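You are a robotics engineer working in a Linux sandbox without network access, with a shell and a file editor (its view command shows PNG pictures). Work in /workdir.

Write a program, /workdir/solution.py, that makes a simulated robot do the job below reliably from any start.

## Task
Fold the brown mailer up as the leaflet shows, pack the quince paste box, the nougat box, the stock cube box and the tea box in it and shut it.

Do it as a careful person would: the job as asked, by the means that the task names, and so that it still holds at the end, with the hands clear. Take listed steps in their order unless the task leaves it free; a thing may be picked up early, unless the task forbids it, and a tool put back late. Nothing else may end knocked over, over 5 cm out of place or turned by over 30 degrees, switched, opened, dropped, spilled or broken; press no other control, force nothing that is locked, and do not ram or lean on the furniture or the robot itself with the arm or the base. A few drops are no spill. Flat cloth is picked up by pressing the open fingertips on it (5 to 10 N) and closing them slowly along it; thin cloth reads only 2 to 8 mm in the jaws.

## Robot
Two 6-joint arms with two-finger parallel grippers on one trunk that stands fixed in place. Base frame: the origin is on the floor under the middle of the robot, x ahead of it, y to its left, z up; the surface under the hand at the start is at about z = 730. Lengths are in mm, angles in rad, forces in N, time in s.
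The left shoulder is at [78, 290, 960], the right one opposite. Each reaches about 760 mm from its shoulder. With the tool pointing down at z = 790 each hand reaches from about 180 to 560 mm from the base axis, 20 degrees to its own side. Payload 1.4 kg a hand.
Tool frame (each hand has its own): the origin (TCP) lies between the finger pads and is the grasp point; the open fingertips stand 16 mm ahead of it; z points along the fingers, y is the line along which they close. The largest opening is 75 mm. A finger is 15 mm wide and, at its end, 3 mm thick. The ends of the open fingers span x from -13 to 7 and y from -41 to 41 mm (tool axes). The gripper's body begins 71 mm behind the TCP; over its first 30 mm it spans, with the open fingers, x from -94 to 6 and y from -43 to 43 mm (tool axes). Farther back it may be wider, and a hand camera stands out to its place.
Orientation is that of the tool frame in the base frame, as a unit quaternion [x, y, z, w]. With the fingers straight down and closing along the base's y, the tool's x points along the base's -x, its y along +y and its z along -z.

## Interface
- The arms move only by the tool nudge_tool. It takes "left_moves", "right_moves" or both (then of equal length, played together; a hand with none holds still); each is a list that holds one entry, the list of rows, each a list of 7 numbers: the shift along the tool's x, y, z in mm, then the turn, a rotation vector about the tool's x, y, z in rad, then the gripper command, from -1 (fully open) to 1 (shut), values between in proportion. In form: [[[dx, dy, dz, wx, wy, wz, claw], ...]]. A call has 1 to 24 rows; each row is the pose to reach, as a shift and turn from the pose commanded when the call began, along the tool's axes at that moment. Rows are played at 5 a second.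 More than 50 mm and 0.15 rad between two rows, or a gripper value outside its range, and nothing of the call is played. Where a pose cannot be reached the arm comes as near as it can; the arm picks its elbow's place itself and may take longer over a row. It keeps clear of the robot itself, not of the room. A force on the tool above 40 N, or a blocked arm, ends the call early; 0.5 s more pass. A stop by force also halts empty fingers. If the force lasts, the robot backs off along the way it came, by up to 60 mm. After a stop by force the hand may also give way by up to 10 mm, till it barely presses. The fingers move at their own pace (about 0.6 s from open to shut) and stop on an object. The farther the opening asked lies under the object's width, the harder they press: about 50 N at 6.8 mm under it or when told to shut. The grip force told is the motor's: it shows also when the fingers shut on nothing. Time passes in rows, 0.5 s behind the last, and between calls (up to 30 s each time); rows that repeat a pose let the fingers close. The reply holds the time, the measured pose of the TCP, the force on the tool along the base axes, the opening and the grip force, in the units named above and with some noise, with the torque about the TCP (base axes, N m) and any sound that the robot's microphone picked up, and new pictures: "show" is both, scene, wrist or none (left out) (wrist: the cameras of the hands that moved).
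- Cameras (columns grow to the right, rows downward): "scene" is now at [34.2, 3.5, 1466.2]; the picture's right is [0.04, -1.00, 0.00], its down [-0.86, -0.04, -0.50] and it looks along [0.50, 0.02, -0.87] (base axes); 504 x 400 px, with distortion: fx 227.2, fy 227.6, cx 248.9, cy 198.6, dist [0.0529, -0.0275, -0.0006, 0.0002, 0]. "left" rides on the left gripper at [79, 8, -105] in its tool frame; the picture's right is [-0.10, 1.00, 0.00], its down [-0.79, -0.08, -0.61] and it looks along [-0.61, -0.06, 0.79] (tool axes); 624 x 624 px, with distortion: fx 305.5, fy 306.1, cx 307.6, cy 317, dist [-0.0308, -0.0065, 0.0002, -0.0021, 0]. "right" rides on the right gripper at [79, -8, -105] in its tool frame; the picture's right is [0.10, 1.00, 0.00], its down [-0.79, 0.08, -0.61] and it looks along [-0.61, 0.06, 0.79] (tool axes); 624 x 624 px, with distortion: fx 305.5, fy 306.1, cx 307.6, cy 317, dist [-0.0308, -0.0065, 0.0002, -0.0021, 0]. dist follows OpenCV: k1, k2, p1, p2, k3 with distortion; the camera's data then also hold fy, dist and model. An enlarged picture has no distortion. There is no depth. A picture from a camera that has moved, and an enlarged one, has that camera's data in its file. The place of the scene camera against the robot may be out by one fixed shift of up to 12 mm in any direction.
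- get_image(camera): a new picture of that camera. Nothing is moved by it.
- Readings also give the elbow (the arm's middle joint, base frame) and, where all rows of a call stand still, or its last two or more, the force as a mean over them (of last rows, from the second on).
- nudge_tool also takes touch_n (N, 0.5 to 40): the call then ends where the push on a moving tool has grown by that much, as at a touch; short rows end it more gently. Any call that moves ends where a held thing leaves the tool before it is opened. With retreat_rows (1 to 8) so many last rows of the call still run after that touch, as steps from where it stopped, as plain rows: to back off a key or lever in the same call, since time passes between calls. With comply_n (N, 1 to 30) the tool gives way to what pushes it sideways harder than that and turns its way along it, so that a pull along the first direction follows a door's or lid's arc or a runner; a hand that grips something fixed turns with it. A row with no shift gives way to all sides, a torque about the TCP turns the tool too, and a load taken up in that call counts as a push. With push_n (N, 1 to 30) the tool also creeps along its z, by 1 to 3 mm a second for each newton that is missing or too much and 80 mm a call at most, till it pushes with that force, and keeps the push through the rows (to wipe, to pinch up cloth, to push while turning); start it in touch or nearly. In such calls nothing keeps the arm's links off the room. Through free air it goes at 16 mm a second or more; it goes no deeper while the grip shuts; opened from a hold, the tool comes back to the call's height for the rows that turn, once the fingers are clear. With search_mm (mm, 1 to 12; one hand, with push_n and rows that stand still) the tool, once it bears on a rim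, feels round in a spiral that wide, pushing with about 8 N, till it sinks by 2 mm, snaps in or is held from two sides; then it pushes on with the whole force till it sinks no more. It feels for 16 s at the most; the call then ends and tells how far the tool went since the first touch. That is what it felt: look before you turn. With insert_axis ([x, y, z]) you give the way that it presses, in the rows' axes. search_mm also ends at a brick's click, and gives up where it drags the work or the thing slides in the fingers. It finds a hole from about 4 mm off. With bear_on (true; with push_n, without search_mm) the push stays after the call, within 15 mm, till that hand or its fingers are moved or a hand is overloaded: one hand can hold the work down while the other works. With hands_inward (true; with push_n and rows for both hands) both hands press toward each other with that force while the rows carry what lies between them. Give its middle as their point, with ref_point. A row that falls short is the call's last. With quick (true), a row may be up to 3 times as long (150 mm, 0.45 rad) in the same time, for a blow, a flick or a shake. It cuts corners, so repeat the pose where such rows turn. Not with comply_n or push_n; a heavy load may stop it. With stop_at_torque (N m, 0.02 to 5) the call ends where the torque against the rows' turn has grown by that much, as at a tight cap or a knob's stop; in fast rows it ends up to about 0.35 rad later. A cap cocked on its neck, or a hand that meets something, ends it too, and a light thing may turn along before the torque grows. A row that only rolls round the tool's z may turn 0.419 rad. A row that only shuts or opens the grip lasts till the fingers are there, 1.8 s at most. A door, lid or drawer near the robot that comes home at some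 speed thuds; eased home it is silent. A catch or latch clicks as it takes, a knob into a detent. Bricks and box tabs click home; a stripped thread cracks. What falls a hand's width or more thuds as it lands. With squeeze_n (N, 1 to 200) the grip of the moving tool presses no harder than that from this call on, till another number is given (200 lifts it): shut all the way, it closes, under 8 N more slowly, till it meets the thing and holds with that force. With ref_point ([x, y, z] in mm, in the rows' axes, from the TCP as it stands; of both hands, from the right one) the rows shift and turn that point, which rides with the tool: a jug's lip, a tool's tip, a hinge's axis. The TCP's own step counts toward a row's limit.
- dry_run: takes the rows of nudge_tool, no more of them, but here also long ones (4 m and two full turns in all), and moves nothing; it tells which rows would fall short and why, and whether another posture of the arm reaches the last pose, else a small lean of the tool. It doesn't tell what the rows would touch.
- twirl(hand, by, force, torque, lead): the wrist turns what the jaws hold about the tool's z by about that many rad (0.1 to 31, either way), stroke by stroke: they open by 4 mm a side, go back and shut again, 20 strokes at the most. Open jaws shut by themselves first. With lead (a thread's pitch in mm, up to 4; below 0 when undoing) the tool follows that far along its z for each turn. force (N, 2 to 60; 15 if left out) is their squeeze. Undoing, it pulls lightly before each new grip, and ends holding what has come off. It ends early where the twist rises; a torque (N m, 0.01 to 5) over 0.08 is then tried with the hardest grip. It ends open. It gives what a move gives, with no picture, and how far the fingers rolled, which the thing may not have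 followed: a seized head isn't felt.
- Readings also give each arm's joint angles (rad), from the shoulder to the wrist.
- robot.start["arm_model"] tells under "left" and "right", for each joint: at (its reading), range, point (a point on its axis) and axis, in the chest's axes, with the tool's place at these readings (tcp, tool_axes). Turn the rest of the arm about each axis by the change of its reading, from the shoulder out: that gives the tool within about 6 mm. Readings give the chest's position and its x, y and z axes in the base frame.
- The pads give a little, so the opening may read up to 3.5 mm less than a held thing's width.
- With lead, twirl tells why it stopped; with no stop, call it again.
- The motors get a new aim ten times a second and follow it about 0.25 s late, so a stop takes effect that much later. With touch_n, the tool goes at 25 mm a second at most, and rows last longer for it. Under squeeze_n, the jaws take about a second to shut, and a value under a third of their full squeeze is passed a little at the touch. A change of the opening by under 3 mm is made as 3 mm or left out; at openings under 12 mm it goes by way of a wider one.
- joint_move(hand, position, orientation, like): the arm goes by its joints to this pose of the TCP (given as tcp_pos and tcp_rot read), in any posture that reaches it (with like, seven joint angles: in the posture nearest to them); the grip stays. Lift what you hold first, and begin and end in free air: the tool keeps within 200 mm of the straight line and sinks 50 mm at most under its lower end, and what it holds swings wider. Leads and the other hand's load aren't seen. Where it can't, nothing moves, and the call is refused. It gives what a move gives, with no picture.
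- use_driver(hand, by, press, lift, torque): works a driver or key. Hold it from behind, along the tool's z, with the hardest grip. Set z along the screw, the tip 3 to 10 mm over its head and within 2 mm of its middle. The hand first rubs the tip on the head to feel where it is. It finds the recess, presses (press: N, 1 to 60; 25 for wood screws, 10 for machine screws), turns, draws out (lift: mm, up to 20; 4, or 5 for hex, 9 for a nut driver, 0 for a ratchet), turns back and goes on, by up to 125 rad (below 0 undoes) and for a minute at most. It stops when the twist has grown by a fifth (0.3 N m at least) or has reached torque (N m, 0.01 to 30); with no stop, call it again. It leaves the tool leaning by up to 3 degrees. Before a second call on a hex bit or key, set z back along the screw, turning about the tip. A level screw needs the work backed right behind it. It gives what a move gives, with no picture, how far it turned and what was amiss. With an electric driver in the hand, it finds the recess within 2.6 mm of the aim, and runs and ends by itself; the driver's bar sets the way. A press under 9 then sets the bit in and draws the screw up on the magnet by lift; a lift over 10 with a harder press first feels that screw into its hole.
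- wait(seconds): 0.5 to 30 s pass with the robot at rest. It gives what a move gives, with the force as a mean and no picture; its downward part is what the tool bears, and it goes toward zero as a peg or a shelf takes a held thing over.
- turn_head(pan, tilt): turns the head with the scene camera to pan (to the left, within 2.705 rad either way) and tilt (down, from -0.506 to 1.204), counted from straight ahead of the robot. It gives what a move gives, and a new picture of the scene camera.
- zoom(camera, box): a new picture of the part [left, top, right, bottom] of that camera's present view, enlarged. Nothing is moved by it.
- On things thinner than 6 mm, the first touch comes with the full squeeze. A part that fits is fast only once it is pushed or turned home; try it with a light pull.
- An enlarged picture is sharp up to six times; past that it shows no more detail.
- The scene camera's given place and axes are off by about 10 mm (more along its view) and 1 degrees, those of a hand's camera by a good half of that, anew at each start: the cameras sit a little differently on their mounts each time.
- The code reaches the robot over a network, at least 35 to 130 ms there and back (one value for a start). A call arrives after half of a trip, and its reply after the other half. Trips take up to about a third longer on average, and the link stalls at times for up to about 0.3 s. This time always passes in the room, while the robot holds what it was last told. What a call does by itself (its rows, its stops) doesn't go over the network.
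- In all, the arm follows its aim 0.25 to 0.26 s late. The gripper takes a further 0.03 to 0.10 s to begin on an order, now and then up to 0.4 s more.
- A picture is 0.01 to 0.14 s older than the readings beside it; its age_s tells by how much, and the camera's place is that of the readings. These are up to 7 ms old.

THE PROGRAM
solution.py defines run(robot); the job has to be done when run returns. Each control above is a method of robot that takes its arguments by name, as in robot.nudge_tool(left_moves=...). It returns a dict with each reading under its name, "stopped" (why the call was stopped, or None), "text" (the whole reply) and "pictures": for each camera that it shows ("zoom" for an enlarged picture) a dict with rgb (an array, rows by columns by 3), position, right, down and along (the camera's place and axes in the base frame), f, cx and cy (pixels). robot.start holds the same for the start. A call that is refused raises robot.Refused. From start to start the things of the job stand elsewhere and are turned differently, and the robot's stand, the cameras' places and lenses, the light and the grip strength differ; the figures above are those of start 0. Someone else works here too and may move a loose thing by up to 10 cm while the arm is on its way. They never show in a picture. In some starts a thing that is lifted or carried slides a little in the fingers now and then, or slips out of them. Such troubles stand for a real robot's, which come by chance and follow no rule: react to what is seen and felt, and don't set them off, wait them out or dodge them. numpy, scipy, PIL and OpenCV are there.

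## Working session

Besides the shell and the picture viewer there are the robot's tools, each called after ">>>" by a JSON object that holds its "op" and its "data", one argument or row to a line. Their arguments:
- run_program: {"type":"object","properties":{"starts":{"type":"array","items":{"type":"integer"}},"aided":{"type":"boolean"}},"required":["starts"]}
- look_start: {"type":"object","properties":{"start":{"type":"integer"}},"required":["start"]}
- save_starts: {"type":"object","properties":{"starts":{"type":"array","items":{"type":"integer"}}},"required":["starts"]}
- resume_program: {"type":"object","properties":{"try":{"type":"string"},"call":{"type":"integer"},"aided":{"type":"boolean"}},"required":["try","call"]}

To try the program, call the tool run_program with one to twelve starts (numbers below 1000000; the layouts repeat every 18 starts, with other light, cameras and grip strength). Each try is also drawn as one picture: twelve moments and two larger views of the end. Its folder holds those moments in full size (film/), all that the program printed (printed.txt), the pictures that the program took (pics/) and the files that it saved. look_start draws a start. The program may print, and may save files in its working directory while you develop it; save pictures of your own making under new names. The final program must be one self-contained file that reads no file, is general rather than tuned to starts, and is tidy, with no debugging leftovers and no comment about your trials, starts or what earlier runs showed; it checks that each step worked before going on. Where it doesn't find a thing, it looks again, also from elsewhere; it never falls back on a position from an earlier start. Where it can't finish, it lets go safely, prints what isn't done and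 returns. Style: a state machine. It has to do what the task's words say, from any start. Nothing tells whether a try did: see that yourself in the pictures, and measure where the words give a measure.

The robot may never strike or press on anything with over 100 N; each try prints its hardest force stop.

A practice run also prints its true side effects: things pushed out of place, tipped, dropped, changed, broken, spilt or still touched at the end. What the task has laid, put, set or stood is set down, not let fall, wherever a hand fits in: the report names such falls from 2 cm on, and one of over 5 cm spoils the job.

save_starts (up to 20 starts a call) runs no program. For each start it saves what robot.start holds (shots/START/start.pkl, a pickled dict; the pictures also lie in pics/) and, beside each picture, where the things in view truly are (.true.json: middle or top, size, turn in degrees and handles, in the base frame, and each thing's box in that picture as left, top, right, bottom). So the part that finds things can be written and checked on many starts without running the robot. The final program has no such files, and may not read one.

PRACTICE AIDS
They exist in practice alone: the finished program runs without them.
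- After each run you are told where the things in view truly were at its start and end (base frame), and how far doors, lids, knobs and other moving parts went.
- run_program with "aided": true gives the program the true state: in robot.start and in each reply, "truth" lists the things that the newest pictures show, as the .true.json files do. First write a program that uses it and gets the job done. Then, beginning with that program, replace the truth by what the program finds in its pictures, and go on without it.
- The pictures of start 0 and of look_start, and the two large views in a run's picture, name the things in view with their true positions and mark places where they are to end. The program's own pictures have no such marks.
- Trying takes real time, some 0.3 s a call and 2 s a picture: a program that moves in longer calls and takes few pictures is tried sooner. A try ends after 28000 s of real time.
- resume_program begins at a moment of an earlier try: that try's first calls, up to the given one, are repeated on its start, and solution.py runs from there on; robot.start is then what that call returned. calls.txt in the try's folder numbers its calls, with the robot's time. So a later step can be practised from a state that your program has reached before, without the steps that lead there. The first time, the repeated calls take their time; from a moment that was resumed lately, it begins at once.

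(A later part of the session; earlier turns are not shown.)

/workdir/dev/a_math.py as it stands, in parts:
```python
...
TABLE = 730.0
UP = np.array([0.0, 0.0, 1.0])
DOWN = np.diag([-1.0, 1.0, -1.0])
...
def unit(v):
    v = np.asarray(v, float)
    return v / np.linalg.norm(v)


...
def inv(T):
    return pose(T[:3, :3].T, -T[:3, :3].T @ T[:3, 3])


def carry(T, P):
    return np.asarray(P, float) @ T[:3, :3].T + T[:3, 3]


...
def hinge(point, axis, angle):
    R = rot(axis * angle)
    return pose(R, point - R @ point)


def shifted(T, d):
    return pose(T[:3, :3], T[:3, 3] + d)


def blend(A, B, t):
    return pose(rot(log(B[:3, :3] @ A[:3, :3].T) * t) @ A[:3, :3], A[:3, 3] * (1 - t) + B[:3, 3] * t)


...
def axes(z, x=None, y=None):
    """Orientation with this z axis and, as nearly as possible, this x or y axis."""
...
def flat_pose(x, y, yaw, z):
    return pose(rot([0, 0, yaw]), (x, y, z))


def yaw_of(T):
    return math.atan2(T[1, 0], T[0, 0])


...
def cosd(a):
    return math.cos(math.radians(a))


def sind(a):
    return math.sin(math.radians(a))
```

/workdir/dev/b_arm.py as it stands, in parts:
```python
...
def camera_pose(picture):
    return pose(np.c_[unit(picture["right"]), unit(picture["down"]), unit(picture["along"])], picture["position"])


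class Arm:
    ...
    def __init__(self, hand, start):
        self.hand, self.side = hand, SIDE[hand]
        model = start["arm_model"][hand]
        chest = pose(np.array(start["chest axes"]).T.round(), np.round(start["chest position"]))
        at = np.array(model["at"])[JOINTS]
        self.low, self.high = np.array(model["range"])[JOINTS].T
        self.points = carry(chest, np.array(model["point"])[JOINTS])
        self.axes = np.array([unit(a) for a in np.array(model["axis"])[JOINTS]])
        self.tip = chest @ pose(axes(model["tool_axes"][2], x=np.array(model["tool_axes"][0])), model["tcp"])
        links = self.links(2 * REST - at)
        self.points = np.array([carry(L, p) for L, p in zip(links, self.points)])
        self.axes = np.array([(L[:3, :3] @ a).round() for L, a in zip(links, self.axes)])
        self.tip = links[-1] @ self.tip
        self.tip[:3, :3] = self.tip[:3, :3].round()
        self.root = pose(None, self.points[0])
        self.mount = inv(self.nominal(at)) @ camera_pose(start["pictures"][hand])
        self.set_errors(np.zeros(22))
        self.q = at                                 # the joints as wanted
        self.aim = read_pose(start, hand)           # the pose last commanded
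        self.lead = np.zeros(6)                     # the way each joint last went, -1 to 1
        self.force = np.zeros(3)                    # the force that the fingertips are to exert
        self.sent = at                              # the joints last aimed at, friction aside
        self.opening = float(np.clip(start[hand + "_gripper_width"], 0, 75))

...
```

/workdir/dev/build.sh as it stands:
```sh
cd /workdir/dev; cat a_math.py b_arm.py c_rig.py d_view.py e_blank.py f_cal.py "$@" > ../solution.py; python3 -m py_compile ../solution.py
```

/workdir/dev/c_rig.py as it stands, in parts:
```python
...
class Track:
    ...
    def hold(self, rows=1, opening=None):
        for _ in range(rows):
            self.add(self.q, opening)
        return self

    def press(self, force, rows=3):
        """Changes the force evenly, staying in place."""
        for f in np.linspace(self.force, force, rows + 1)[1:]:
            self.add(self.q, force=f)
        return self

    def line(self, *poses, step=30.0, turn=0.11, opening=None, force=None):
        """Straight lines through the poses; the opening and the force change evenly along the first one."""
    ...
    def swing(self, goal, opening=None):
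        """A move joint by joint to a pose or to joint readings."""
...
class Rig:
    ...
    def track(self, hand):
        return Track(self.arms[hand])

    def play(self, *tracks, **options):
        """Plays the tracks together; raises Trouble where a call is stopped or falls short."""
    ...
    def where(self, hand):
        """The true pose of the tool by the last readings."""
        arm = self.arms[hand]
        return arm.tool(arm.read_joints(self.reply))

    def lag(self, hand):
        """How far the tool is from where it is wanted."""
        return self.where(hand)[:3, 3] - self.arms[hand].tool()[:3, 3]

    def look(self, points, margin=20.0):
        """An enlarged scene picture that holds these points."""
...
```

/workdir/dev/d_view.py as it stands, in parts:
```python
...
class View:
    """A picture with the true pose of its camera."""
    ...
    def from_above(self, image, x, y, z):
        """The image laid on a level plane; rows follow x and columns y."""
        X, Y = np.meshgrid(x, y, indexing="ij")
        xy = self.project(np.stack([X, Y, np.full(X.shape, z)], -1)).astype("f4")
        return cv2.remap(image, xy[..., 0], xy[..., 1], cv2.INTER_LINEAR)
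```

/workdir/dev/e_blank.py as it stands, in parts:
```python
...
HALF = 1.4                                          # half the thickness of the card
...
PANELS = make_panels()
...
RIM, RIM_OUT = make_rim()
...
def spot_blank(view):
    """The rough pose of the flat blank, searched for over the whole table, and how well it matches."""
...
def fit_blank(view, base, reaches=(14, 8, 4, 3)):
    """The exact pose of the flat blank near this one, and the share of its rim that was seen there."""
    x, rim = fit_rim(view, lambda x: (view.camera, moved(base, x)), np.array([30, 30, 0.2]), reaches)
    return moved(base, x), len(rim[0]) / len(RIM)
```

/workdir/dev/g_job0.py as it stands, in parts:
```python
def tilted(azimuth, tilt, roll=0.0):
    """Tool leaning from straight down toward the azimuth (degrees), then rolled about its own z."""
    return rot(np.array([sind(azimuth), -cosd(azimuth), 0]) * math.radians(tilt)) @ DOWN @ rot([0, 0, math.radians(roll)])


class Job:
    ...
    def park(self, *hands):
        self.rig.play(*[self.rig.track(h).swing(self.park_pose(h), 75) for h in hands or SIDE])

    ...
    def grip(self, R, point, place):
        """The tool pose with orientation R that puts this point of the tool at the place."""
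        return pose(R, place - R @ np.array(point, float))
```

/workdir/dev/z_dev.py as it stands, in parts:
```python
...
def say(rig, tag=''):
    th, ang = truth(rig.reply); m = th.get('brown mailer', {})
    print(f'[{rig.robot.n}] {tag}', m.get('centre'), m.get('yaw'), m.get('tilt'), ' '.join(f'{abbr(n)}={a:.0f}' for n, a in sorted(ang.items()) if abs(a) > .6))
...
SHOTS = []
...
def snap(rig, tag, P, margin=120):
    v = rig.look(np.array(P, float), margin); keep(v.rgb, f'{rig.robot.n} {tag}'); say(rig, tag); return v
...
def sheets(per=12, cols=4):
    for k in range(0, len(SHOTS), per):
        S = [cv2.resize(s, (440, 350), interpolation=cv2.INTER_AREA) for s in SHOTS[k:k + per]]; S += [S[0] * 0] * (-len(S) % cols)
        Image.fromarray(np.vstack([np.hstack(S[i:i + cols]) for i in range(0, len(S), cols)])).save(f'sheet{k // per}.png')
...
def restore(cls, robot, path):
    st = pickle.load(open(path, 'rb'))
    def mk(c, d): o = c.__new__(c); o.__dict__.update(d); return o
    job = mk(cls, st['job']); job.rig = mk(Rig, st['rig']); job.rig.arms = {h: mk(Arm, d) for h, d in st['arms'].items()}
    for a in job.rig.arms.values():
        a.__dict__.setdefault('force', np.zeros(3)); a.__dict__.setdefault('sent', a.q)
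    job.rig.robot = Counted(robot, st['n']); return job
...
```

```bash
cd /workdir/dev; cat > x9.py <<'EOF'
def run(robot):
    job = restore(Job, robot, '/workdir/runs/008_start11/ck_cal.pkl'); rig = job.rig
    try:
        at, way = job.at, job.way
        R = axes(way(0.6, -0.1, -1), x=way(0, -1, 0))
        pin = lambda w: job.grip(R, (0, 0, 16), at(-45, -50, w))
        rig.play(rig.track('left').swing(pin(60), 0).line(pin(12), step=15).hold(2))
        rig.play(rig.track('left').line(pin(3), step=3).press((0,0,-18)).hold(2)); print(rig.lag('left'), rig.reply['left_contact_force'])
        a, W, H = 72, 60, 5
        e, out, xdir = ((147.2, -80), np.array([1., 0]), (0, -1, 0))
        R = axes(way(*(-out * cosd(a)), -sind(a)), x=way(*xdir)); low = -np.sign(R[2, 1])
        tip = lambda d, w: job.grip(R, (0, low * (W / 2), 16), at(*(e + out * d), w + 3 * cosd(a)))
        push = lambda h, up: way(*(-out * h), up)
        arc = lambda th, r: (-52.2 + r * cosd(th), r * sind(th))
        def go(tag, *P, step=3, pic=False, F=None, rows=0, hold=2):
            t = rig.track('right').line(*[tip(*p) for p in P], step=step, force=None if rows else F)
            if rows: t.press(F, rows)
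            rig.play(t.hold(hold))
            T = inv(job.base) @ rig.where('right'); p = carry(T, (0, low * (W / 2), 16)) + [0, 0, HALF]; f = np.array(rig.reply['right_contact_force']) @ job.base[:3,:3]
            print(tag, 'd,w', np.array([(p[:2] - e) @ out, p[2] - 3 * cosd(a)]), 'H,V', np.array([f[:2] @ out, f[2]]), end=' ')
            snap(rig, f'{tag}', at(110, -80, 20), 60)
            if not pic: SHOTS.pop()
        rig.play(rig.track('right').swing(tip(10, 40), W))
        go('above', (6, 7), step=12)
        go('down', (6, 0))
        go('butt', (-7, 0))
        go('load', (-1, 0), F=push(H, -2), step=2)
        go('up', F=push(H, 1.0), rows=2, hold=0)
        go('up', arc(10, 51), arc(20, 51), arc(30, 50), hold=0, pic=True)
        go('in', (-20, 15), F=push(0, 0), pic=True)
        go('45', (-35, 8), pic=True)
        go('rel', (5, 3))
        go('60', (-20, 3), (-46, 8), pic=True)
        go('rel', (5, 3), pic=True)
        go('75', (-20, 3), (-48, 12), (-47, 30), pic=True)
        go('rel', (5, 8), pic=True)
        rig.reply = rig.robot.wait(seconds=30); snap(rig, 'wait', at(110, -80, 20), 60); SHOTS.pop()
        rig.play(rig.track('right').line(tip(25, 10), tip(25, 70)).hold(4, 0)); W = 0; a = 82
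        R = axes(way(-0.15, 0, -1), x=way(0, -1, 0))
        go('pre', (15, 70), (15, 6), step=15)
        go('pre', (-20, 6), (-35, 20), step=5)
        for th in (90, 105, 120, 135, 150, 170):
            go(f'{th}', (-30, 15), *[arc(t - 6, 38) for t in np.linspace(70, th, 6)], step=6, pic=True)
            go('rel', arc(90, 40), (-10, 15), step=8)
        rig.reply = rig.robot.wait(seconds=10); snap(rig, 'wait', at(110, -80, 20), 60)
        for k in range(3):
            rig.reply = rig.robot.wait(seconds=30); snap(rig, 'wait', at(110, -80, 20), 60); SHOTS.pop()
    finally:
        sheets()
EOF
sh build.sh g_job0.py z_dev.py x9.py
```

```text
(no output)
```

>>> {"op": "resume_program", "data": {
  "try": "008_start11",
  "call": 18,
  "aided": true
}}

```text
start 11: the program ran to its end; ended at 295 s after 70 calls; force stops 0; side effects: ob box is still touched; picture: runs/016_start11/film.png
truly, at the start (base frame, mm): brown mailer middle [392.0, 9.0, 731.0], turned -80.0 degrees; quince paste box middle [584.0, 423.0, 739.0], turned 153.0 degrees; brown mailer inside top [396.0, 10.0, 733.0], turned -80.0 degrees; nougat box middle [426.0, -305.0, 739.0], turned -129.0 degrees; stock cube box middle [591.0, 259.0, 739.0], turned -99.0 degrees; tea box middle [580.0, -180.0, 739.0], turned -139.0 degrees; brown mailer left inner wall middle [360.0, 197.0, 731.0], turned to 0.0 degrees (shut 90.0, open 0.0); brown mailer left wall top middle [365.0, 166.0, 731.0], turned to 0.0 degrees (shut 90.0, open 0.0); brown mailer left outer wall middle [370.0, 135.0, 731.0], turned to -0.0 degrees (shut 90.0, open 0.0); brown mailer left front ear middle [289.0, 113.0, 731.0], turned to -0.0 degrees (shut 90.0, open 0.0); brown mailer left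 back ear middle [454.0, 142.0, 731.0], turned to 0.0 degrees (shut 90.0, open 0.0); brown mailer right front ear middle [330.0, -123.0, 731.0], turned to -0.0 degrees (shut 90.0, open 0.0); brown mailer front wall middle [309.0, -5.0, 731.0], turned to 0.0 degrees (shut 90.0, open 0.0); brown mailer right outer wall middle [414.0, -116.0, 731.0], turned to -0.0 degrees (shut 90.0, open 0.0); brown mailer left lid wing middle [541.0, 145.0, 731.0], turned to 0.0 degrees (shut 90.0, open 0.0); brown mailer right wall top middle [419.0, -147.0, 731.0], turned to 0.0 degrees (shut 90.0, open 0.0)
truly, at the end (base frame, mm): brown mailer middle [392.0, 10.0, 731.0], turned -80.0 degrees; quince paste box middle [584.0, 423.0, 739.0], turned 153.0 degrees; brown mailer inside top [396.0, 10.0, 733.0], turned -80.0 degrees; nougat box middle [426.0, -305.0, 739.0], turned -129.0 degrees; stock cube box middle [591.0, 259.0, 739.0], turned -99.0 degrees; tea box middle [580.0, -180.0, 739.0], turned -139.0 degrees; brown mailer right front ear middle [325.0, -98.0, 756.0], turned to 89.7 degrees (shut 90.0, open 0.0); brown mailer front wall middle [308.0, -5.0, 732.0], turned to 0.1 degrees (shut 90.0, open 0.0); brown mailer left front ear middle [289.0, 114.0, 732.0], turned to 0.0 degrees (shut 90.0, open 0.0); brown mailer right wall top middle [418.0, -147.0, 732.0], turned to -0.0 degrees (shut 90.0, open 0.0); brown mailer right outer wall middle [413.0, -116.0, 732.0], turned to 0.0 degrees (shut 90.0, open 0.0); brown mailer left outer wall middle [371.0, 135.0, 732.0], turned to 0.1 degrees (shut 90.0, open 0.0); brown mailer right inner wall middle [424.0, -178.0, 732.0], turned to -0.0 degrees (shut 90.0, open 0.0); brown mailer left wall top middle [365.0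, 166.0, 732.0], turned to -0.0 degrees (shut 90.0, open 0.0); brown mailer left inner wall middle [360.0, 197.0, 732.0], turned to -0.0 degrees (shut 90.0, open 0.0); brown mailer back wall middle [476.0, 24.0, 732.0], turned to -0.0 degrees (shut 90.0, open 0.0)
truly, parts that move: brown mailer left inner wall turns from 90 (shut) to 0 (open) degrees: 0 at the start, 0 to 0 on the way, -0 at the end; brown mailer left wall top turns from 90 (shut) to 0 (open) degrees: 0 at the start, 0 to 0 on the way, -0 at the end; brown mailer left outer wall turns from 90 (shut) to 0 (open) degrees: -0 at the start, -0 to 0.1 on the way, 0.1 at the end; brown mailer left front ear turns from 90 (shut) to 0 (open) degrees: -0 at the start, -0 to -0 on the way, 0 at the end; brown mailer left back ear turns from 90 (shut) to 0 (open) degrees: 0 at the start, 0 to 0 on the way, 0 at the end; brown mailer right front ear turns from 90 (shut) to 0 (open) degrees: -0 at the start, -0 to 166 on the way, 89.7 at the end; brown mailer front wall turns from 90 (shut) to 0 (open) degrees: 0 at the start, 0 to 0.3 on the way, 0.1 at the end; brown mailer right outer wall turns from 90 (shut) to 0 (open) degrees: -0 at the start, -0 to -0 on the way, 0 at the end
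[-5.6  2.5 -1.7] [0.3, -0.9, 21.4]
above d,w [7.5 7.4] H,V [1.7 0.7] [23] above [392.0, 9.0, 731.0] -80.0 0 
down d,w [7.4 1.4] H,V [1.1 2.5] [25] down [392.0, 9.0, 731.0] -80.0 0 
butt d,w [-0.8  1.5] H,V [2.6 3.2] [27] butt [392.0, 9.0, 731.0] -80.0 0 
load d,w [-3.5  1.3] H,V [4.8 4.2] [29] load [392.0, 9.0, 731.0] -80.0 0 
up d,w [-3.6  2.4] H,V [ 3.6 -1.2] [31] up [392.0, 9.0, 731.0] -80.0 0 
up d,w [-10.1  27.6] H,V [ 4.8 -0.4] [33] up [392.0, 9.0, 731.0] -80.0 0 Rfe=29
in d,w [-4.7 13.5] H,V [3.6 2.4] [35] in [392.0, 10.0, 731.0] -80.0 0 Rfe=13
45 d,w [-4.8  5.1] H,V [7.6 1.3] [37] 45 [392.0, 10.0, 731.0] -80.0 0 Rfe=3
rel d,w [3.1 1.7] H,V [-1.3 -0.4] [39] rel [392.0, 10.0, 731.0] -80.0 0 Rfe=8
60 d,w [-6.9  3.4] H,V [9.  1.6] [41] 60 [392.0, 10.0, 731.0] -80.0 0 Rfe=9
rel d,w [6. 2.] H,V [-0.5 -1.1] [43] rel [392.0, 10.0, 731.0] -80.0 0 Rfe=10
75 d,w [-33.5  27.3] H,V [ 1.6 -2.1] [46] 75 [392.0, 10.0, 731.0] -80.0 0 Rfe=60
rel d,w [5.9 6.7] H,V [ 0.3 -0.1] [48] rel [392.0, 10.0, 731.0] -80.0 0 Rfe=30
[50] wait [392.0, 10.0, 731.0] -80.0 0 Rfe=30
pre d,w [15.6  5.2] H,V [0.6 0.9] [53] pre [392.0, 10.0, 731.0] -80.0 0 Rfe=30
pre d,w [-19.9  22.2] H,V [3.7 2.3] [55] pre [392.0, 10.0, 731.0] -80.0 0 Rfe=53
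90 d,w [-42.2  36.5] H,V [ 1.2 -0.7] [57] 90 [392.0, 10.0, 731.0] -80.0 0 Rfe=81
rel d,w [-7.3 14.1] H,V [0.1 1.3] [59] rel [392.0, 10.0, 731.0] -80.0 0 Rfe=41
105 d,w [-52.   36.2] H,V [1.5 0.5] [61] 105 [392.0, 10.0, 731.0] -80.0 0 Rfe=92
rel d,w [-8.5 14.8] H,V [0.3 1.6] [63] rel [392.0, 10.0, 731.0] -80.0 0 Rfe=46
120 d,w [-61.4  33.8] H,V [2.1 0.8] [65] 120 [392.0, 10.0, 731.0] -80.0 0 Rfe=107
rel d,w [-8.3 14.4] H,V [0.4 0.7] [67] rel [392.0, 10.0, 731.0] -80.0 0 Rfe=54
135 d,w [-71.   30.1] H,V [2.2 1. ] [69] 135 [392.0, 10.0, 731.0] -80.0 0 Rfe=126
rel d,w [-7.2 15.9] H,V [0.  0.1] [71] rel [392.0, 10.0, 731.0] -80.0 0 Rfe=64
150 d,w [-79.8  21.7] H,V [1.8 1.9] [73] 150 [392.0, 10.0, 731.0] -80.0 0 Rfe=147
rel d,w [-9.2 15.3] H,V [-0.6  1.1] [75] rel [392.0, 10.0, 731.0] -80.0 0 Rfe=76
170 d,w [-85.5  12. ] H,V [1.9 2.1] [78] 170 [392.0, 10.0, 731.0] -80.0 0 Rfe=166
rel d,w [-9.  13.6] H,V [-0.9  1.6] [80] rel [392.0, 10.0, 731.0] -80.0 0 Rfe=90
[82] wait [392.0, 10.0, 731.0] -80.0 0 Rfe=90
[84] wait [392.0, 10.0, 731.0] -80.0 0 Rfe=90
[86] wait [392.0, 10.0, 731.0] -80.0 0 Rfe=90
[88] wait [392.0, 10.0, 731.0] -80.0 0 Rfe=90
```

```bash
cd /workdir; cat dev/vis0.py | head -60; ls shots shots/0 shots/0/pics; python3 -c "
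import json;print(json.dumps(json.load(open('shots/0/pics/000_scene.true.json')))[:1500])"
```

```text
import cv2
from scipy.optimize import least_squares
from scipy.ndimage import map_coordinates
CARD=1.4
def mirror(P,su=1,sv=1): return [(u*su,v*sv) for u,v in P]
EAR=[(95,59.5),(143.5,59.5),(147.2,63.2),(147.2,95.2),(122.3,109.3),(95,110.8)]
WING=[(87.5,116.5),(95.5,117.8),(103.3,121.5),(109.8,126.8),(119.5,137.4),(127.5,149),(135.2,163.6),(135.2,200.5),(87.5,216.8)]
TUCK=[(82.5,223.3),(82.5,253),(81.2,260.5),(75.2,269),(68.4,273),(60,274.6)]
INNER=[(162.2,53.6),(217,50.6),(217,40.3),(219.9,38),(219.9,20.5),(217,18.3)]
FRONT=[(95,-56.5),(95,-112.9),(10.8,-112.9),(8.8,-106.8),(5,-103.1),(0.01,-101.8)]
OUTER=[(98.2,56.5),(104,57.9),(155.4,57.9)]
PANELS={'base':(None,None,None,[(-98.2,-56.5),(98.2,-56.5),(98.2,56.5),(-98.2,56.5)]),
 'front':('base',(0,-56.5),(-1,0),FRONT+mirror(FRONT,-1)[::-1]),
 'back':('base',(0,56.5),(1,0),[(-95,56.5),(95,56.5),(95,113.8),(-95,113.8)]),
 'lid':('back',(0,113.8),(1,0),[(-87.5,113.8),(87.5,113.8),(87.5,223.3),(-87.5,223.3)]),
 'tuck':('lid',(0,223.3),(1,0),TUCK+mirror(TUCK,-1)[::-1])}
for s,n in ((1,'R'),(-1,'L')):
    PANELS['fear'+n]=('front',(95*s,0),(0,-s),mirror(EAR,s,-1))
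    PANELS['bear'+n]=('back',(95*s,0),(0,-s),mirror(EAR,s))
    PANELS['wing'+n]=('lid',(87.1*s,0),(0,-s),mirror(WING,s))
    PANELS['outer'+n]=('base',(98.2*s,0),(0,-s),mirror(OUTER,s)+mirror(OUTER,s,-1)[::-1])
    PANELS['top'+n]=('outer'+n,(155.4*s,0),(0,-s),mirror([(155.4,53.6),(162.2,53.6),(162.2,-53.6),(155.4,-53.6)],s))
    PANELS['inner'+n]=('top'+n,(162.2*s,0),(0,-s),mirror(INNER,s)+mirror(INNER,s,-1)[::-1])
def panel_poses(B,ang):
    T={'base':B}
    for n,(par,p,a,_) in PANELS.items():
        if par: T[n]=T[par]@hinge(np.array([*p,0.]),np.array([*a,0.]),np.radians(ang.get(n,0)))
    return T
def flat_outline(step=4.0):
    S=4;m=np.zeros((440*S,480*S),'u1')
    for _,_,_,P in PANELS.values(): cv2.fillPoly(m,[np.round((np.array(P)+(240,140))*S).astype('i4')],1)
    pts=[];nor=[]
    for _,_,_,P in PANELS.values():
        P=np.array(P,float)
        for a,b in zip(P,np.roll(P,-1,0)):
            L=np.linalg.norm(b-a)
            if L<5: continue
            t=(b-a)/L
            for n in (np.array([t[1],-t[0]]),np.array([-t[1],t[0]])):
                k=max(1,int(L/step))
                for f in (np.arange(k)+.5)/k:
                    p=a+t*(1.5+f*(L-3));at=lambda d:m[int((p[1]+n[1]*d+140)*S),int((p[0]+n[0]*d+240)*S)]
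                    if at(-1) and not any(at(d) for d in (1,2,4,6,8)): pts.append([*p,CARD]);nor.append([*n,0])
    return np.array(pts),np.array(nor)
OUT_P,OUT_N=flat_outline()
def cam_pose(p): return pose(np.c_[unit(p['right']),unit(p['down']),unit(p['along'])],p['position'])
def project(p,C,P):
    X=(np.asarray(P,float)-C[:3,3])@C[:3,:3];z=np.maximum(X[...,2],5);x=X[...,0]/z;y=X[...,1]/z
    if p.get('dist') is not None:
        k1,k2,p1,p2,k3=p['dist'];r=np.minimum(x*x+y*y,2.5);g=1+r*(k1+r*(k2+r*k3))
        x,y=x*g+2*p1*x*y+p2*(r+2*x*x),y*g+p1*(r+2*y*y)+2*p2*x*y
    return np.stack([x*p['f']+p['cx'],y*p.get('fy',p['f'])+p['cy']],-1)
def brown(p):
    if 'brown' not in p:
        im=cv2.GaussianBlur(p['rgb'].astype('f4'),(0,0),0.7);p['brown']=im[...,0]-im[...,2];p['grey']=im.mean(2)
    return p['brown']
def sample(img,xy): return map_coordinates(img,[xy[...,1],xy[...,0]],order=1,mode='nearest')
def find_edges(p,C,P,N,reach):
    a=project(p,C,P);t=project(p,C,P+np.cross(N,[0,0,1.]))-a;n=np.c_[t[:,1],-t[:,0]];n/=np.linalg.norm(n,axis=1)[:,None]+1e-9
    n*=np.sign(((project(p,C,P+N)-a)*n).sum(1))[:,None]
shots:
0
1
10
11
12
13
14
15
16
17
2
3
4
5
6
7
8
9

shots/0:
pics
start.pkl

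shots/0/pics:
000_left.json
000_left.png
000_left.true.json
000_right.json
000_right.png
000_right.true.json
000_scene.json
000_scene.png
000_scene.true.json
{"time_s": 0.0, "things": [{"name": "brown mailer", "centre": [421.0, 82.0, 731.0], "size": [196.0, 113.0, 3.0], "yaw": -114.0, "tilt": 0, "foot_top_z": [730.0, 733.0], "box": [203, 185, 266, 229]}, {"name": "quince paste box", "centre": [622.0, 264.0, 739.0], "size": [80.0, 52.0, 19.0], "yaw": 128.0, "tilt": 0, "foot_top_z": [730.0, 749.0]}, {"name": "brown mailer inside", "top": [425.0, 80.0, 733.0], "size": [152.0, 86.0], "yaw": -114.0}, {"name": "nougat box", "centre": [327.0, -226.0, 739.0], "size": [110.0, 36.0, 18.0], "yaw": -121.0, "tilt": 0, "foot_top_z": [730.0, 748.0], "box": [306, 219, 343, 246]}, {"name": "stock cube box", "centre": [480.0, 388.0, 739.0], "size": [74.0, 50.0, 18.0], "yaw": 26.0, "tilt": 0, "foot_top_z": [730.0, 748.0], "box": [145, 178, 164, 199]}, {"name": "tea box", "centre": [563.0, -261.0, 739.0], "size": [72.0, 54.0, 19.0], "yaw": 83.0, "tilt": 0, "foot_top_z": [730.0, 749.0], "box": [320, 168, 336, 184]}, {"name": "brown mailer right inner wall", "centre": [344.0, -92.0, 731.0], "handles": [[336.0, -111.0, 731.0]], "moves": "turns", "axis": [-0.91, 0.4, 0.0], "pivot": [355.0, -67.0, 731.0], "now": 0.0, "shut_open": [90.0, 0.0], "box": [270, 211, 296, 243]}, {"name": "brown mailer right wall top", "centre": [357.0, -64.0, 731.0], "moves": "turns", "axis": [-0.91, 0.4, 0.0], "pivot": [358.0, -60.0, 731.0], "now": 0.0, "shut_open": [90.0, 0.0], "box": [268, 210, 281, 237]}, {"name": "brown mailer right outer wall", "centre": [370.0, -35.0, 731
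```

```bash
cd /workdir/dev; cat a_math.py b_arm.py c_rig.py d_view.py e_blank.py f_cal.py > lib.py; cat > m1.py <<'EOF'
from lib import *
import pickle, json
from PIL import Image
ims=[]
for s in range(18):
    st=pickle.load(open(f'../shots/{s}/start.pkl','rb')); tr={t['name']:t for t in json.load(open(f'../shots/{s}/pics/000_scene.true.json'))['things']}
    p=st['pictures']['scene']; v=View(p,camera_pose(p))
    x=np.arange(900,50,-3.);y=np.arange(660,-660,-3.)
    im=v.from_above(v.rgb,x,y,TABLE).copy()
    px=lambda P:np.c_[(660-P[:,1])/3,(900-P[:,0])/3].round().astype('i4')
    m=tr['brown mailer'];B=flat_pose(*m['centre'][:2],np.radians(m['yaw']),731.4)
    for n,(a,b,c,o) in PANELS.items(): cv2.polylines(im,[px(carry(B,np.c_[o,np.zeros(len(o))]))],True,(255,160,0),1)
    for n,c in (('quince paste box',(255,0,0)),('nougat box',(0,0,255)),('stock cube box',(255,255,0)),('tea box',(0,255,0))):
        t=tr[n];T=flat_pose(*t['centre'][:2],np.radians(t['yaw']),740);a,b,_=np.array(t['size'])/2
        cv2.fillPoly(im,[px(carry(T,[(a,b,0),(-a,b,0),(-a,-b,0),(a,-b,0)]))],c)
    for X in range(100,900,100): cv2.putText(im,str(X),(0,(900-X)//3+3),0,.3,(0,255,255)); cv2.line(im,(20,(900-X)//3),(30,(900-X)//3),(0,255,255))
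    cv2.putText(im,str(s),(400,20),0,.7,(255,255,255),2)
    ims.append(im)
ims+=[ims[0]*0]*2
Image.fromarray(np.vstack([np.hstack(ims[i:i+4]) for i in range(0,20,4)])).save('/tmp/map.png')
EOF
python3 m1.py
```

```text
(no output)
```

View /tmp/map.png

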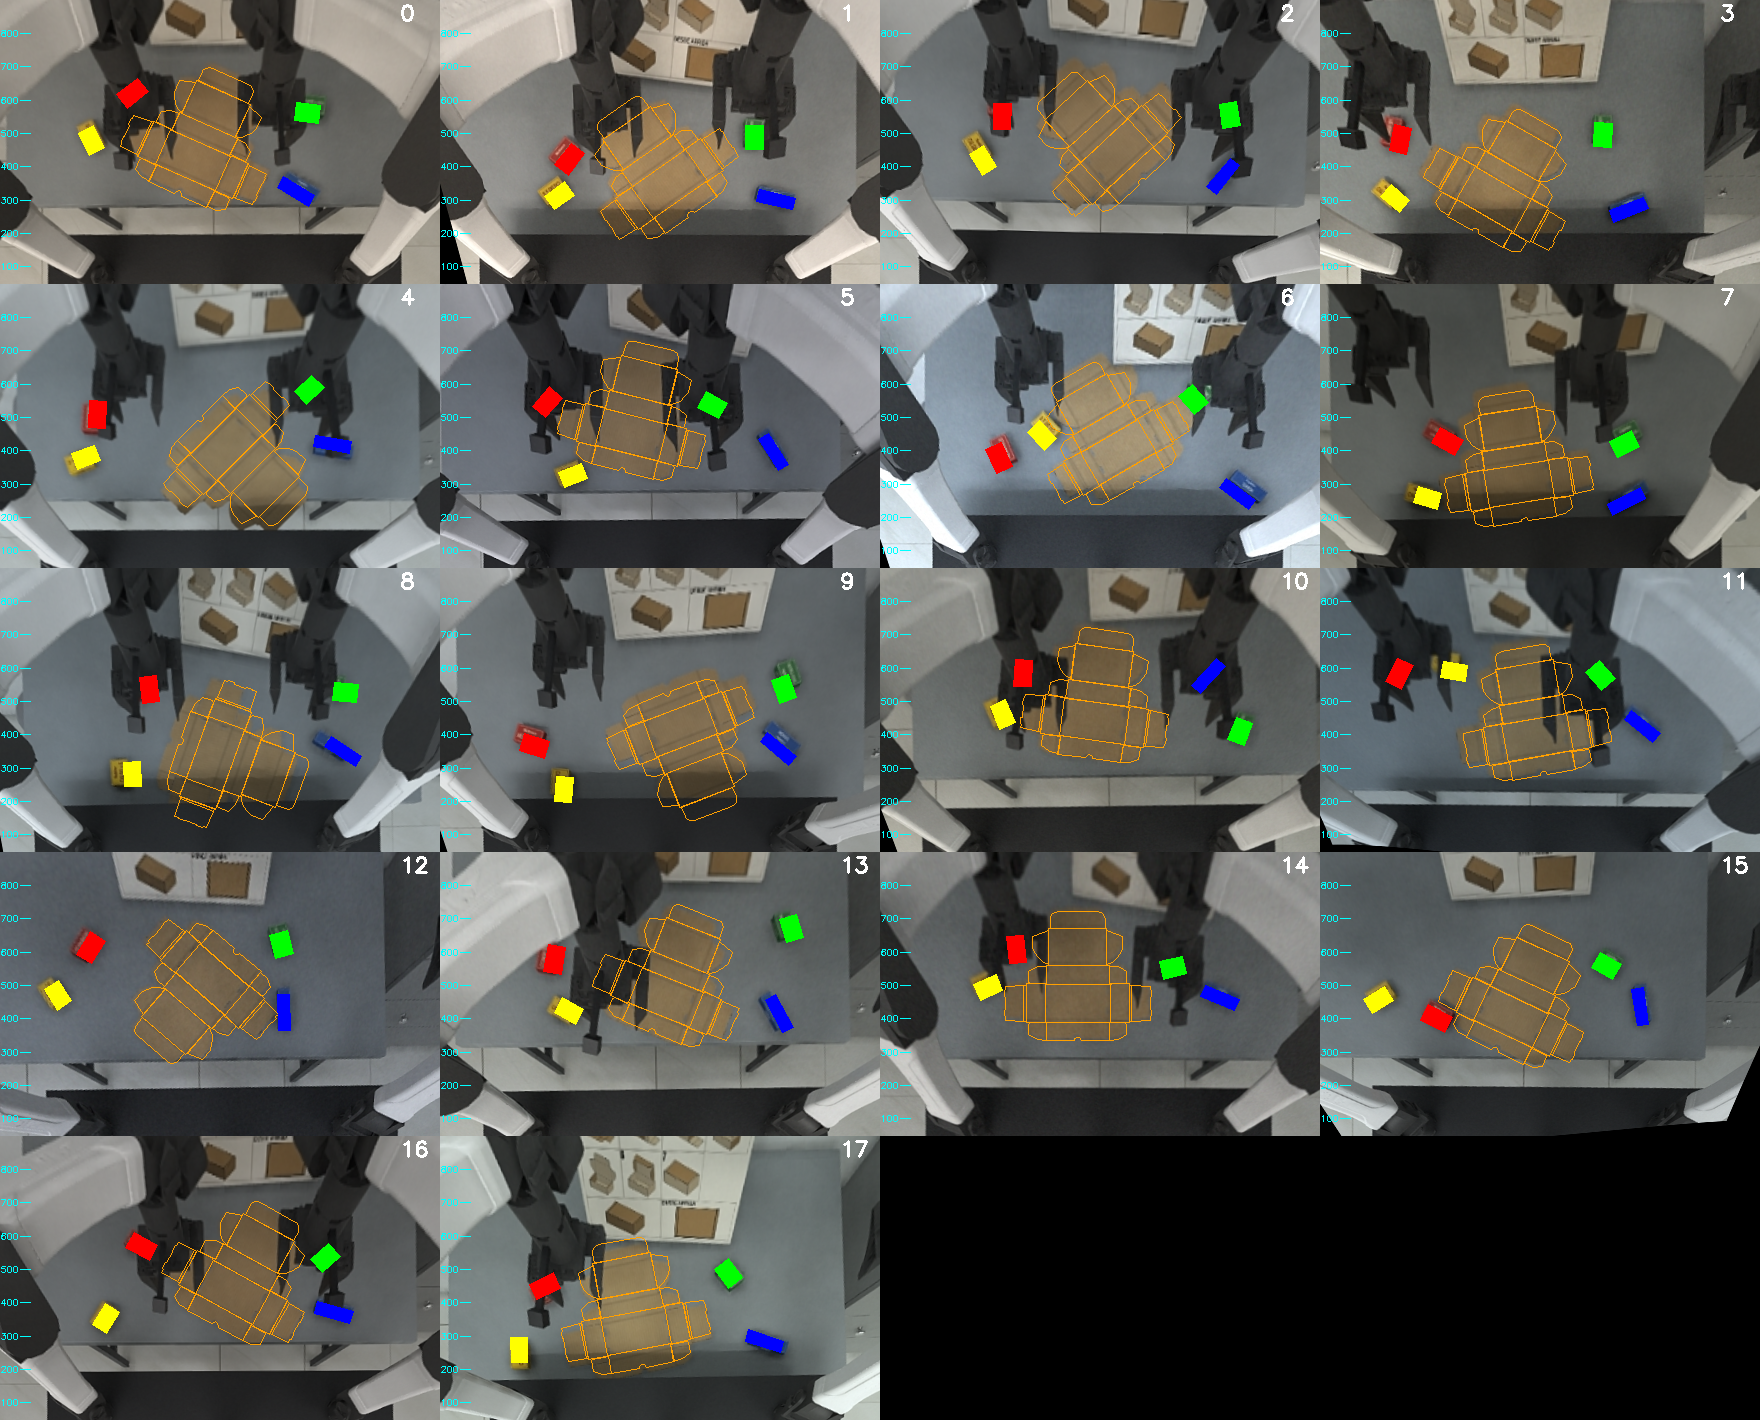

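```bash
cd /workdir/dev; cat > x10.py <<'EOF'
def run(robot):
    job = restore(Job, robot, '/workdir/runs/008_start11/ck_cal.pkl'); rig = job.rig
    try:
        at, way = job.at, job.way
        def relook(guess):
            v = rig.look(carry(guess, RIM), 40); job.base, share = fit_blank(v, guess, (30, 20, 14, 8, 4, 3)); print('blank', job.base[:3, 3], math.degrees(yaw_of(job.base)), share); say(rig)
        def drag(goal, F, mu):
            T = job.grip(DOWN, (0, 0, 16), at(0, 30, 2.8)); D = goal @ inv(job.base); G = D @ T
            rig.play(rig.track('left').swing(shifted(T, 60 * UP), 70).line(shifted(T, 10 * UP), step=15).line(T, step=4).press((0, 0, -F)).hold(1))
            d = unit(G[:3, 3] - T[:3, 3])
            rig.play(rig.track('left').press(d * mu * F - F * UP, 2).line(G, step=12, turn=0.06).hold(2)); print(rig.lag('left'), rig.reply['left_contact_force'])
            rig.play(rig.track('left').press((0, 0, 0), 2).line(shifted(G, 60 * UP), step=15)); job.park('left'); relook(goal)
        drag(flat_pose(380, 0, -math.pi / 2, TABLE + HALF), 7, 0.0)
        drag(flat_pose(295, 0, -math.pi / 2, TABLE + HALF), 7, 0.3)
        snap(rig, 'dragged', at(0, -56, 0), 200)
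        R = axes(way(0.6, 0.1, -1), x=way(0, -1, 0))
        pin = lambda w: job.grip(R, (0, 0, 16), at(-55, 20, w))
        rig.play(rig.track('left').swing(pin(60), 0).line(pin(12), step=15).line(pin(3), step=3).press((0,0,-18)).hold(2))
        R = axes(way(-0.5, -0.1, -1), x=way(1, 0, 0))
        tip = lambda w: job.grip(R, (0, 0, 16), at(70, -92, w))
        rig.play(rig.track('right').swing(tip(60), 0).line(tip(10), step=15))
        for w in (-2, -8, -16, -24, 10):
            rig.play(rig.track('right').line(tip(w), step=3).hold(2)); print(w, rig.lag('right'), rig.reply['right_contact_force'], end=''); snap(rig, f'w{w}', at(50, -90, 0), 80)
    finally:
        sheets()
EOF
sh build.sh g_job0.py z_dev.py x10.py
```

```text
(no output)
```

>>> {"op": "resume_program", "data": {
  "try": "008_start11",
  "call": 18,
  "aided": true
}}

```text
start 11: the program ran to its end; ended at 108 s after 26 calls; force stops 0; side effects: ob box is still touched; picture: runs/017_start11/film.png
truly, at the start (base frame, mm): brown mailer middle [392.0, 9.0, 731.0], turned -80.0 degrees; quince paste box middle [584.0, 423.0, 739.0], turned 153.0 degrees; brown mailer inside top [396.0, 10.0, 733.0], turned -80.0 degrees; nougat box middle [426.0, -305.0, 739.0], turned -129.0 degrees; stock cube box middle [591.0, 259.0, 739.0], turned -99.0 degrees; tea box middle [580.0, -180.0, 739.0], turned -139.0 degrees; brown mailer left inner wall middle [360.0, 197.0, 731.0], turned to 0.0 degrees (shut 90.0, open 0.0); brown mailer left wall top middle [365.0, 166.0, 731.0], turned to 0.0 degrees (shut 90.0, open 0.0); brown mailer left outer wall middle [370.0, 135.0, 731.0], turned to -0.0 degrees (shut 90.0, open 0.0); brown mailer left front ear middle [289.0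, 113.0, 731.0], turned to -0.0 degrees (shut 90.0, open 0.0); brown mailer left back ear middle [454.0, 142.0, 731.0], turned to 0.0 degrees (shut 90.0, open 0.0); brown mailer right front ear middle [330.0, -123.0, 731.0], turned to -0.0 degrees (shut 90.0, open 0.0); brown mailer front wall middle [309.0, -5.0, 731.0], turned to 0.0 degrees (shut 90.0, open 0.0); brown mailer right outer wall middle [414.0, -116.0, 731.0], turned to -0.0 degrees (shut 90.0, open 0.0); brown mailer left lid wing middle [541.0, 145.0, 731.0], turned to 0.0 degrees (shut 90.0, open 0.0); brown mailer right wall top middle [419.0, -147.0, 731.0], turned to 0.0 degrees (shut 90.0, open 0.0)
truly, at the end (base frame, mm): brown mailer middle [341.0, 3.0, 731.0], turned -81.0 degrees; quince paste box middle [584.0, 423.0, 739.0], turned 153.0 degrees; brown mailer inside top [345.0, 4.0, 733.0], turned -81.0 degrees; stock cube box middle [591.0, 259.0, 739.0], turned -99.0 degrees; tea box middle [580.0, -180.0, 739.0], turned -139.0 degrees; brown mailer right front ear middle [278.0, -129.0, 732.0], turned to 0.0 degrees (shut 90.0, open 0.0); brown mailer left outer wall middle [320.0, 128.0, 732.0], turned to 0.0 degrees (shut 90.0, open 0.0); brown mailer front wall middle [258.0, -11.0, 731.0], turned to 0.0 degrees (shut 90.0, open 0.0); brown mailer left back ear middle [404.0, 135.0, 731.0], turned to 0.0 degrees (shut 90.0, open 0.0); brown mailer back wall middle [425.0, 17.0, 731.0], turned to 0.0 degrees (shut 90.0, open 0.0); brown mailer left wall top middle [315.0, 160.0, 732.0], turned to 0.0 degrees (shut 90.0, open 0.0); brown mailer right outer wall middle [362.0, -122.0, 732.0], turned to 0.0 degrees (shut 90.0, open 0.0); brown mailer left front ear middle [239.0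, 107.0, 731.0], turned to 0.0 degrees (shut 90.0, open 0.0); brown mailer right wall top middle [367.0, -154.0, 732.0], turned to 0.0 degrees (shut 90.0, open 0.0); brown mailer left inner wall middle [310.0, 191.0, 732.0], turned to -0.0 degrees (shut 90.0, open 0.0); brown mailer right inner wall middle [372.0, -185.0, 732.0], turned to 0.0 degrees (shut 90.0, open 0.0)
truly, parts that move: brown mailer left inner wall turns from 90 (shut) to 0 (open) degrees: 0 at the start, 0 to 0 on the way, -0 at the end; brown mailer left wall top turns from 90 (shut) to 0 (open) degrees: 0 at the start, 0 to 0 on the way, 0 at the end; brown mailer left outer wall turns from 90 (shut) to 0 (open) degrees: -0 at the start, -0 to -0 on the way, 0 at the end; brown mailer left front ear turns from 90 (shut) to 0 (open) degrees: -0 at the start, -0 to -0 on the way, 0 at the end; brown mailer left back ear turns from 90 (shut) to 0 (open) degrees: 0 at the start, 0 to 0 on the way, 0 at the end; brown mailer right front ear turns from 90 (shut) to 0 (open) degrees: -0 at the start, -0 to -0 on the way, 0 at the end; brown mailer front wall turns from 90 (shut) to 0 (open) degrees: 0 at the start, 0 to 0.1 on the way, 0 at the end; brown mailer right outer wall turns from 90 (shut) to 0 (open) degrees: -0 at the start, -0 to -0 on the way, 0 at the end
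[12.3 10.   0.4] [0.8, 4.7, 7.4]
blank [393.    8.3 731.4] -80.77023330925692 0.9516129032258065
[24]  [390.0, 7.0, 732.0] -80.0 0 
[ 8.3 -1.7  1. ] [4.8, -1.5, 4.7]
blank [344.5   4.7 731.4] -81.07079845683754 0.8763440860215054
[30]  [341.0, 3.0, 732.0] -81.0 0 
[31] dragged [341.0, 3.0, 732.0] -81.0 0 
-2 [-2.5 -0.1  7.8] [-1.4, -2.1, 11.6][36] w-2 [341.0, 3.0, 731.0] -81.0 0 
-8 [-2.7 -0.2 13.1] [-2.0, -5.3, 19.1][38] w-8 [341.0, 3.0, 731.0] -81.0 0 
-16 [-2.7  0.2 20.5] [-2.0, -6.8, 26.4][40] w-16 [341.0, 3.0, 731.0] -81.0 0 
-24 [-3.2 -0.6 26.4] [-1.1, -8.4, 32.0][42] w-24 [341.0, 3.0, 731.0] -81.0 0 
10 [-0.9  1.9  2.2] [0.5, 0.4, -1.2][44] w10 [341.0, 3.0, 731.0] -81.0 0
```

View /workdir/runs/017_start11/sheet0.png

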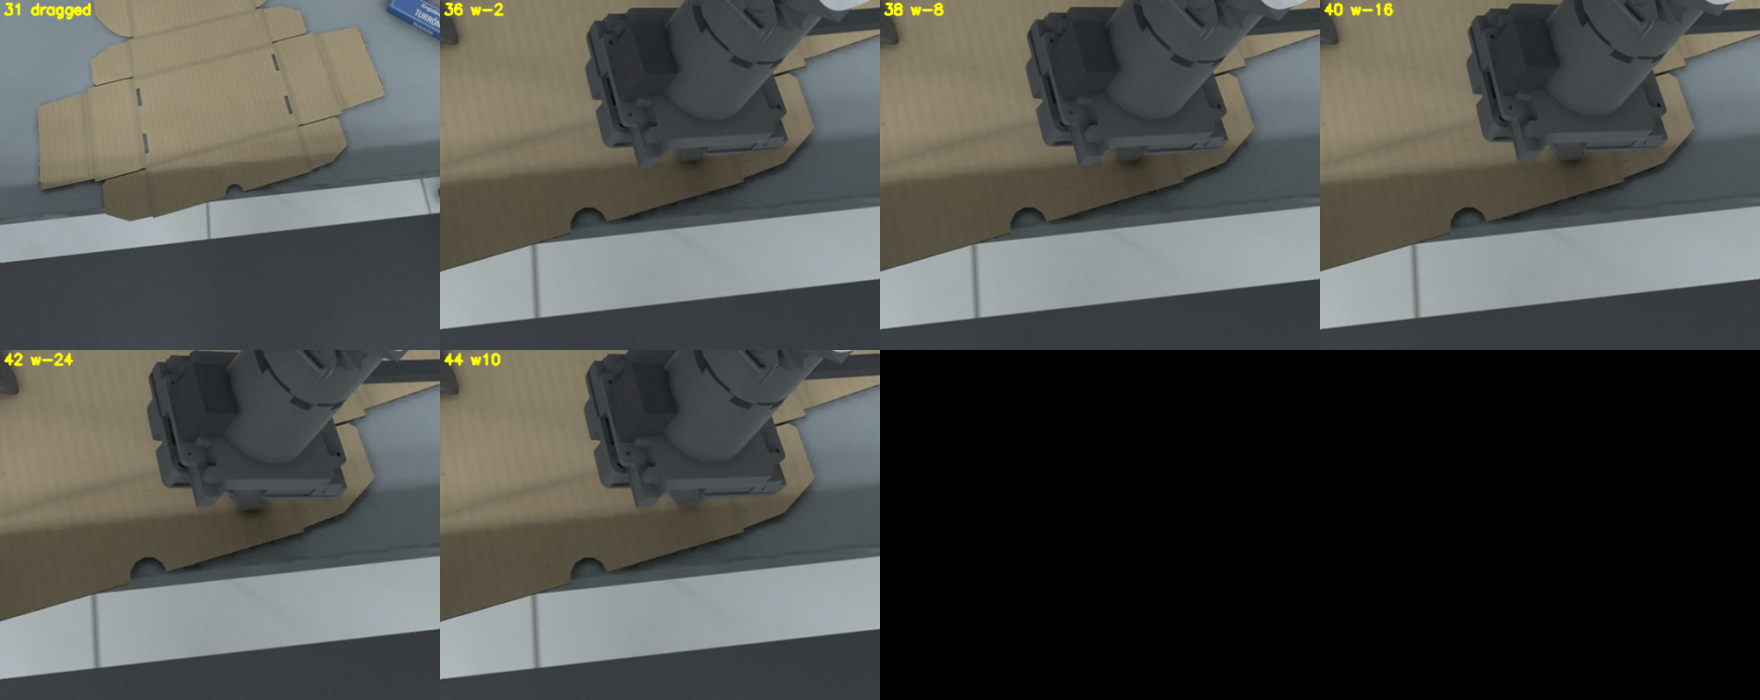

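```bash
cd /workdir/dev; cat > x11.py <<'EOF'
def run(robot):
    job = restore(Job, robot, '/workdir/runs/008_start11/ck_cal.pkl'); rig = job.rig
    try:
        at, way = job.at, job.way
        def relook(guess):
            v = rig.look([(150, -400, TABLE), (150, 400, TABLE), (750, -400, TABLE), (750, 400, TABLE)]); b, _ = spot_blank(v)
            v = rig.look(carry(b, RIM), 40); job.base, share = fit_blank(v, b); print('   blank', job.base[:3, 3], round(math.degrees(yaw_of(job.base)), 1), round(share, 2))
        def drag(dx, dy, turn, F, mu, R=DOWN, W=70):
            print('=== drag', dx, dy, turn, F, mu)
            T = job.grip(R, (0, 0, 16), at(0, 30, 2.8)); G = shifted(hinge(T[:3, 3], UP, math.radians(turn)) @ T, (dx, dy, 0))
            rig.play(rig.track('left').swing(shifted(T, 60 * UP), W).line(shifted(T, 10 * UP), step=15).line(T, step=4).press((0, 0, -F)).hold(1))
            d = unit(G[:3, 3] - T[:3, 3] + 1e-6); print('  ', rig.where('left')[:3, 3], rig.reply['left_contact_force'])
            rig.play(rig.track('left').press(d * mu * F - F * UP, 2)); print('  ', rig.where('left')[:3, 3], rig.reply['left_contact_force'])
            for t in (.33, .67, 1):
                rig.play(rig.track('left').line(blend(T, G, t), step=10, turn=0.06)); print('  ', rig.where('left')[:3, 3], round(math.degrees(yaw_of(rig.where('left') @ inv(T))), 1), rig.reply['left_contact_force'], rig.reply['left_moment'])
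            H = rig.where('left')
            rig.play(rig.track('left').line(H, force=(0, 0, 0), step=5).line(shifted(H, 60 * UP), step=15)); job.park('left'); relook(None)
        drag(0, 60, 0, 15, 0.4)
        drag(0, -60, 0, 15, 0.7)
        drag(-50, 0, 0, 15, 0.6)
        drag(50, 0, 0, 15, 0.6)
        drag(0, 0, -25, 15, 0)
        drag(0, 60, 0, 15, 0.6, tilted(-90, 45), 0)
    finally:
        sheets()
EOF
sh build.sh g_job0.py z_dev.py x11.py
```

```text
(no output)
```

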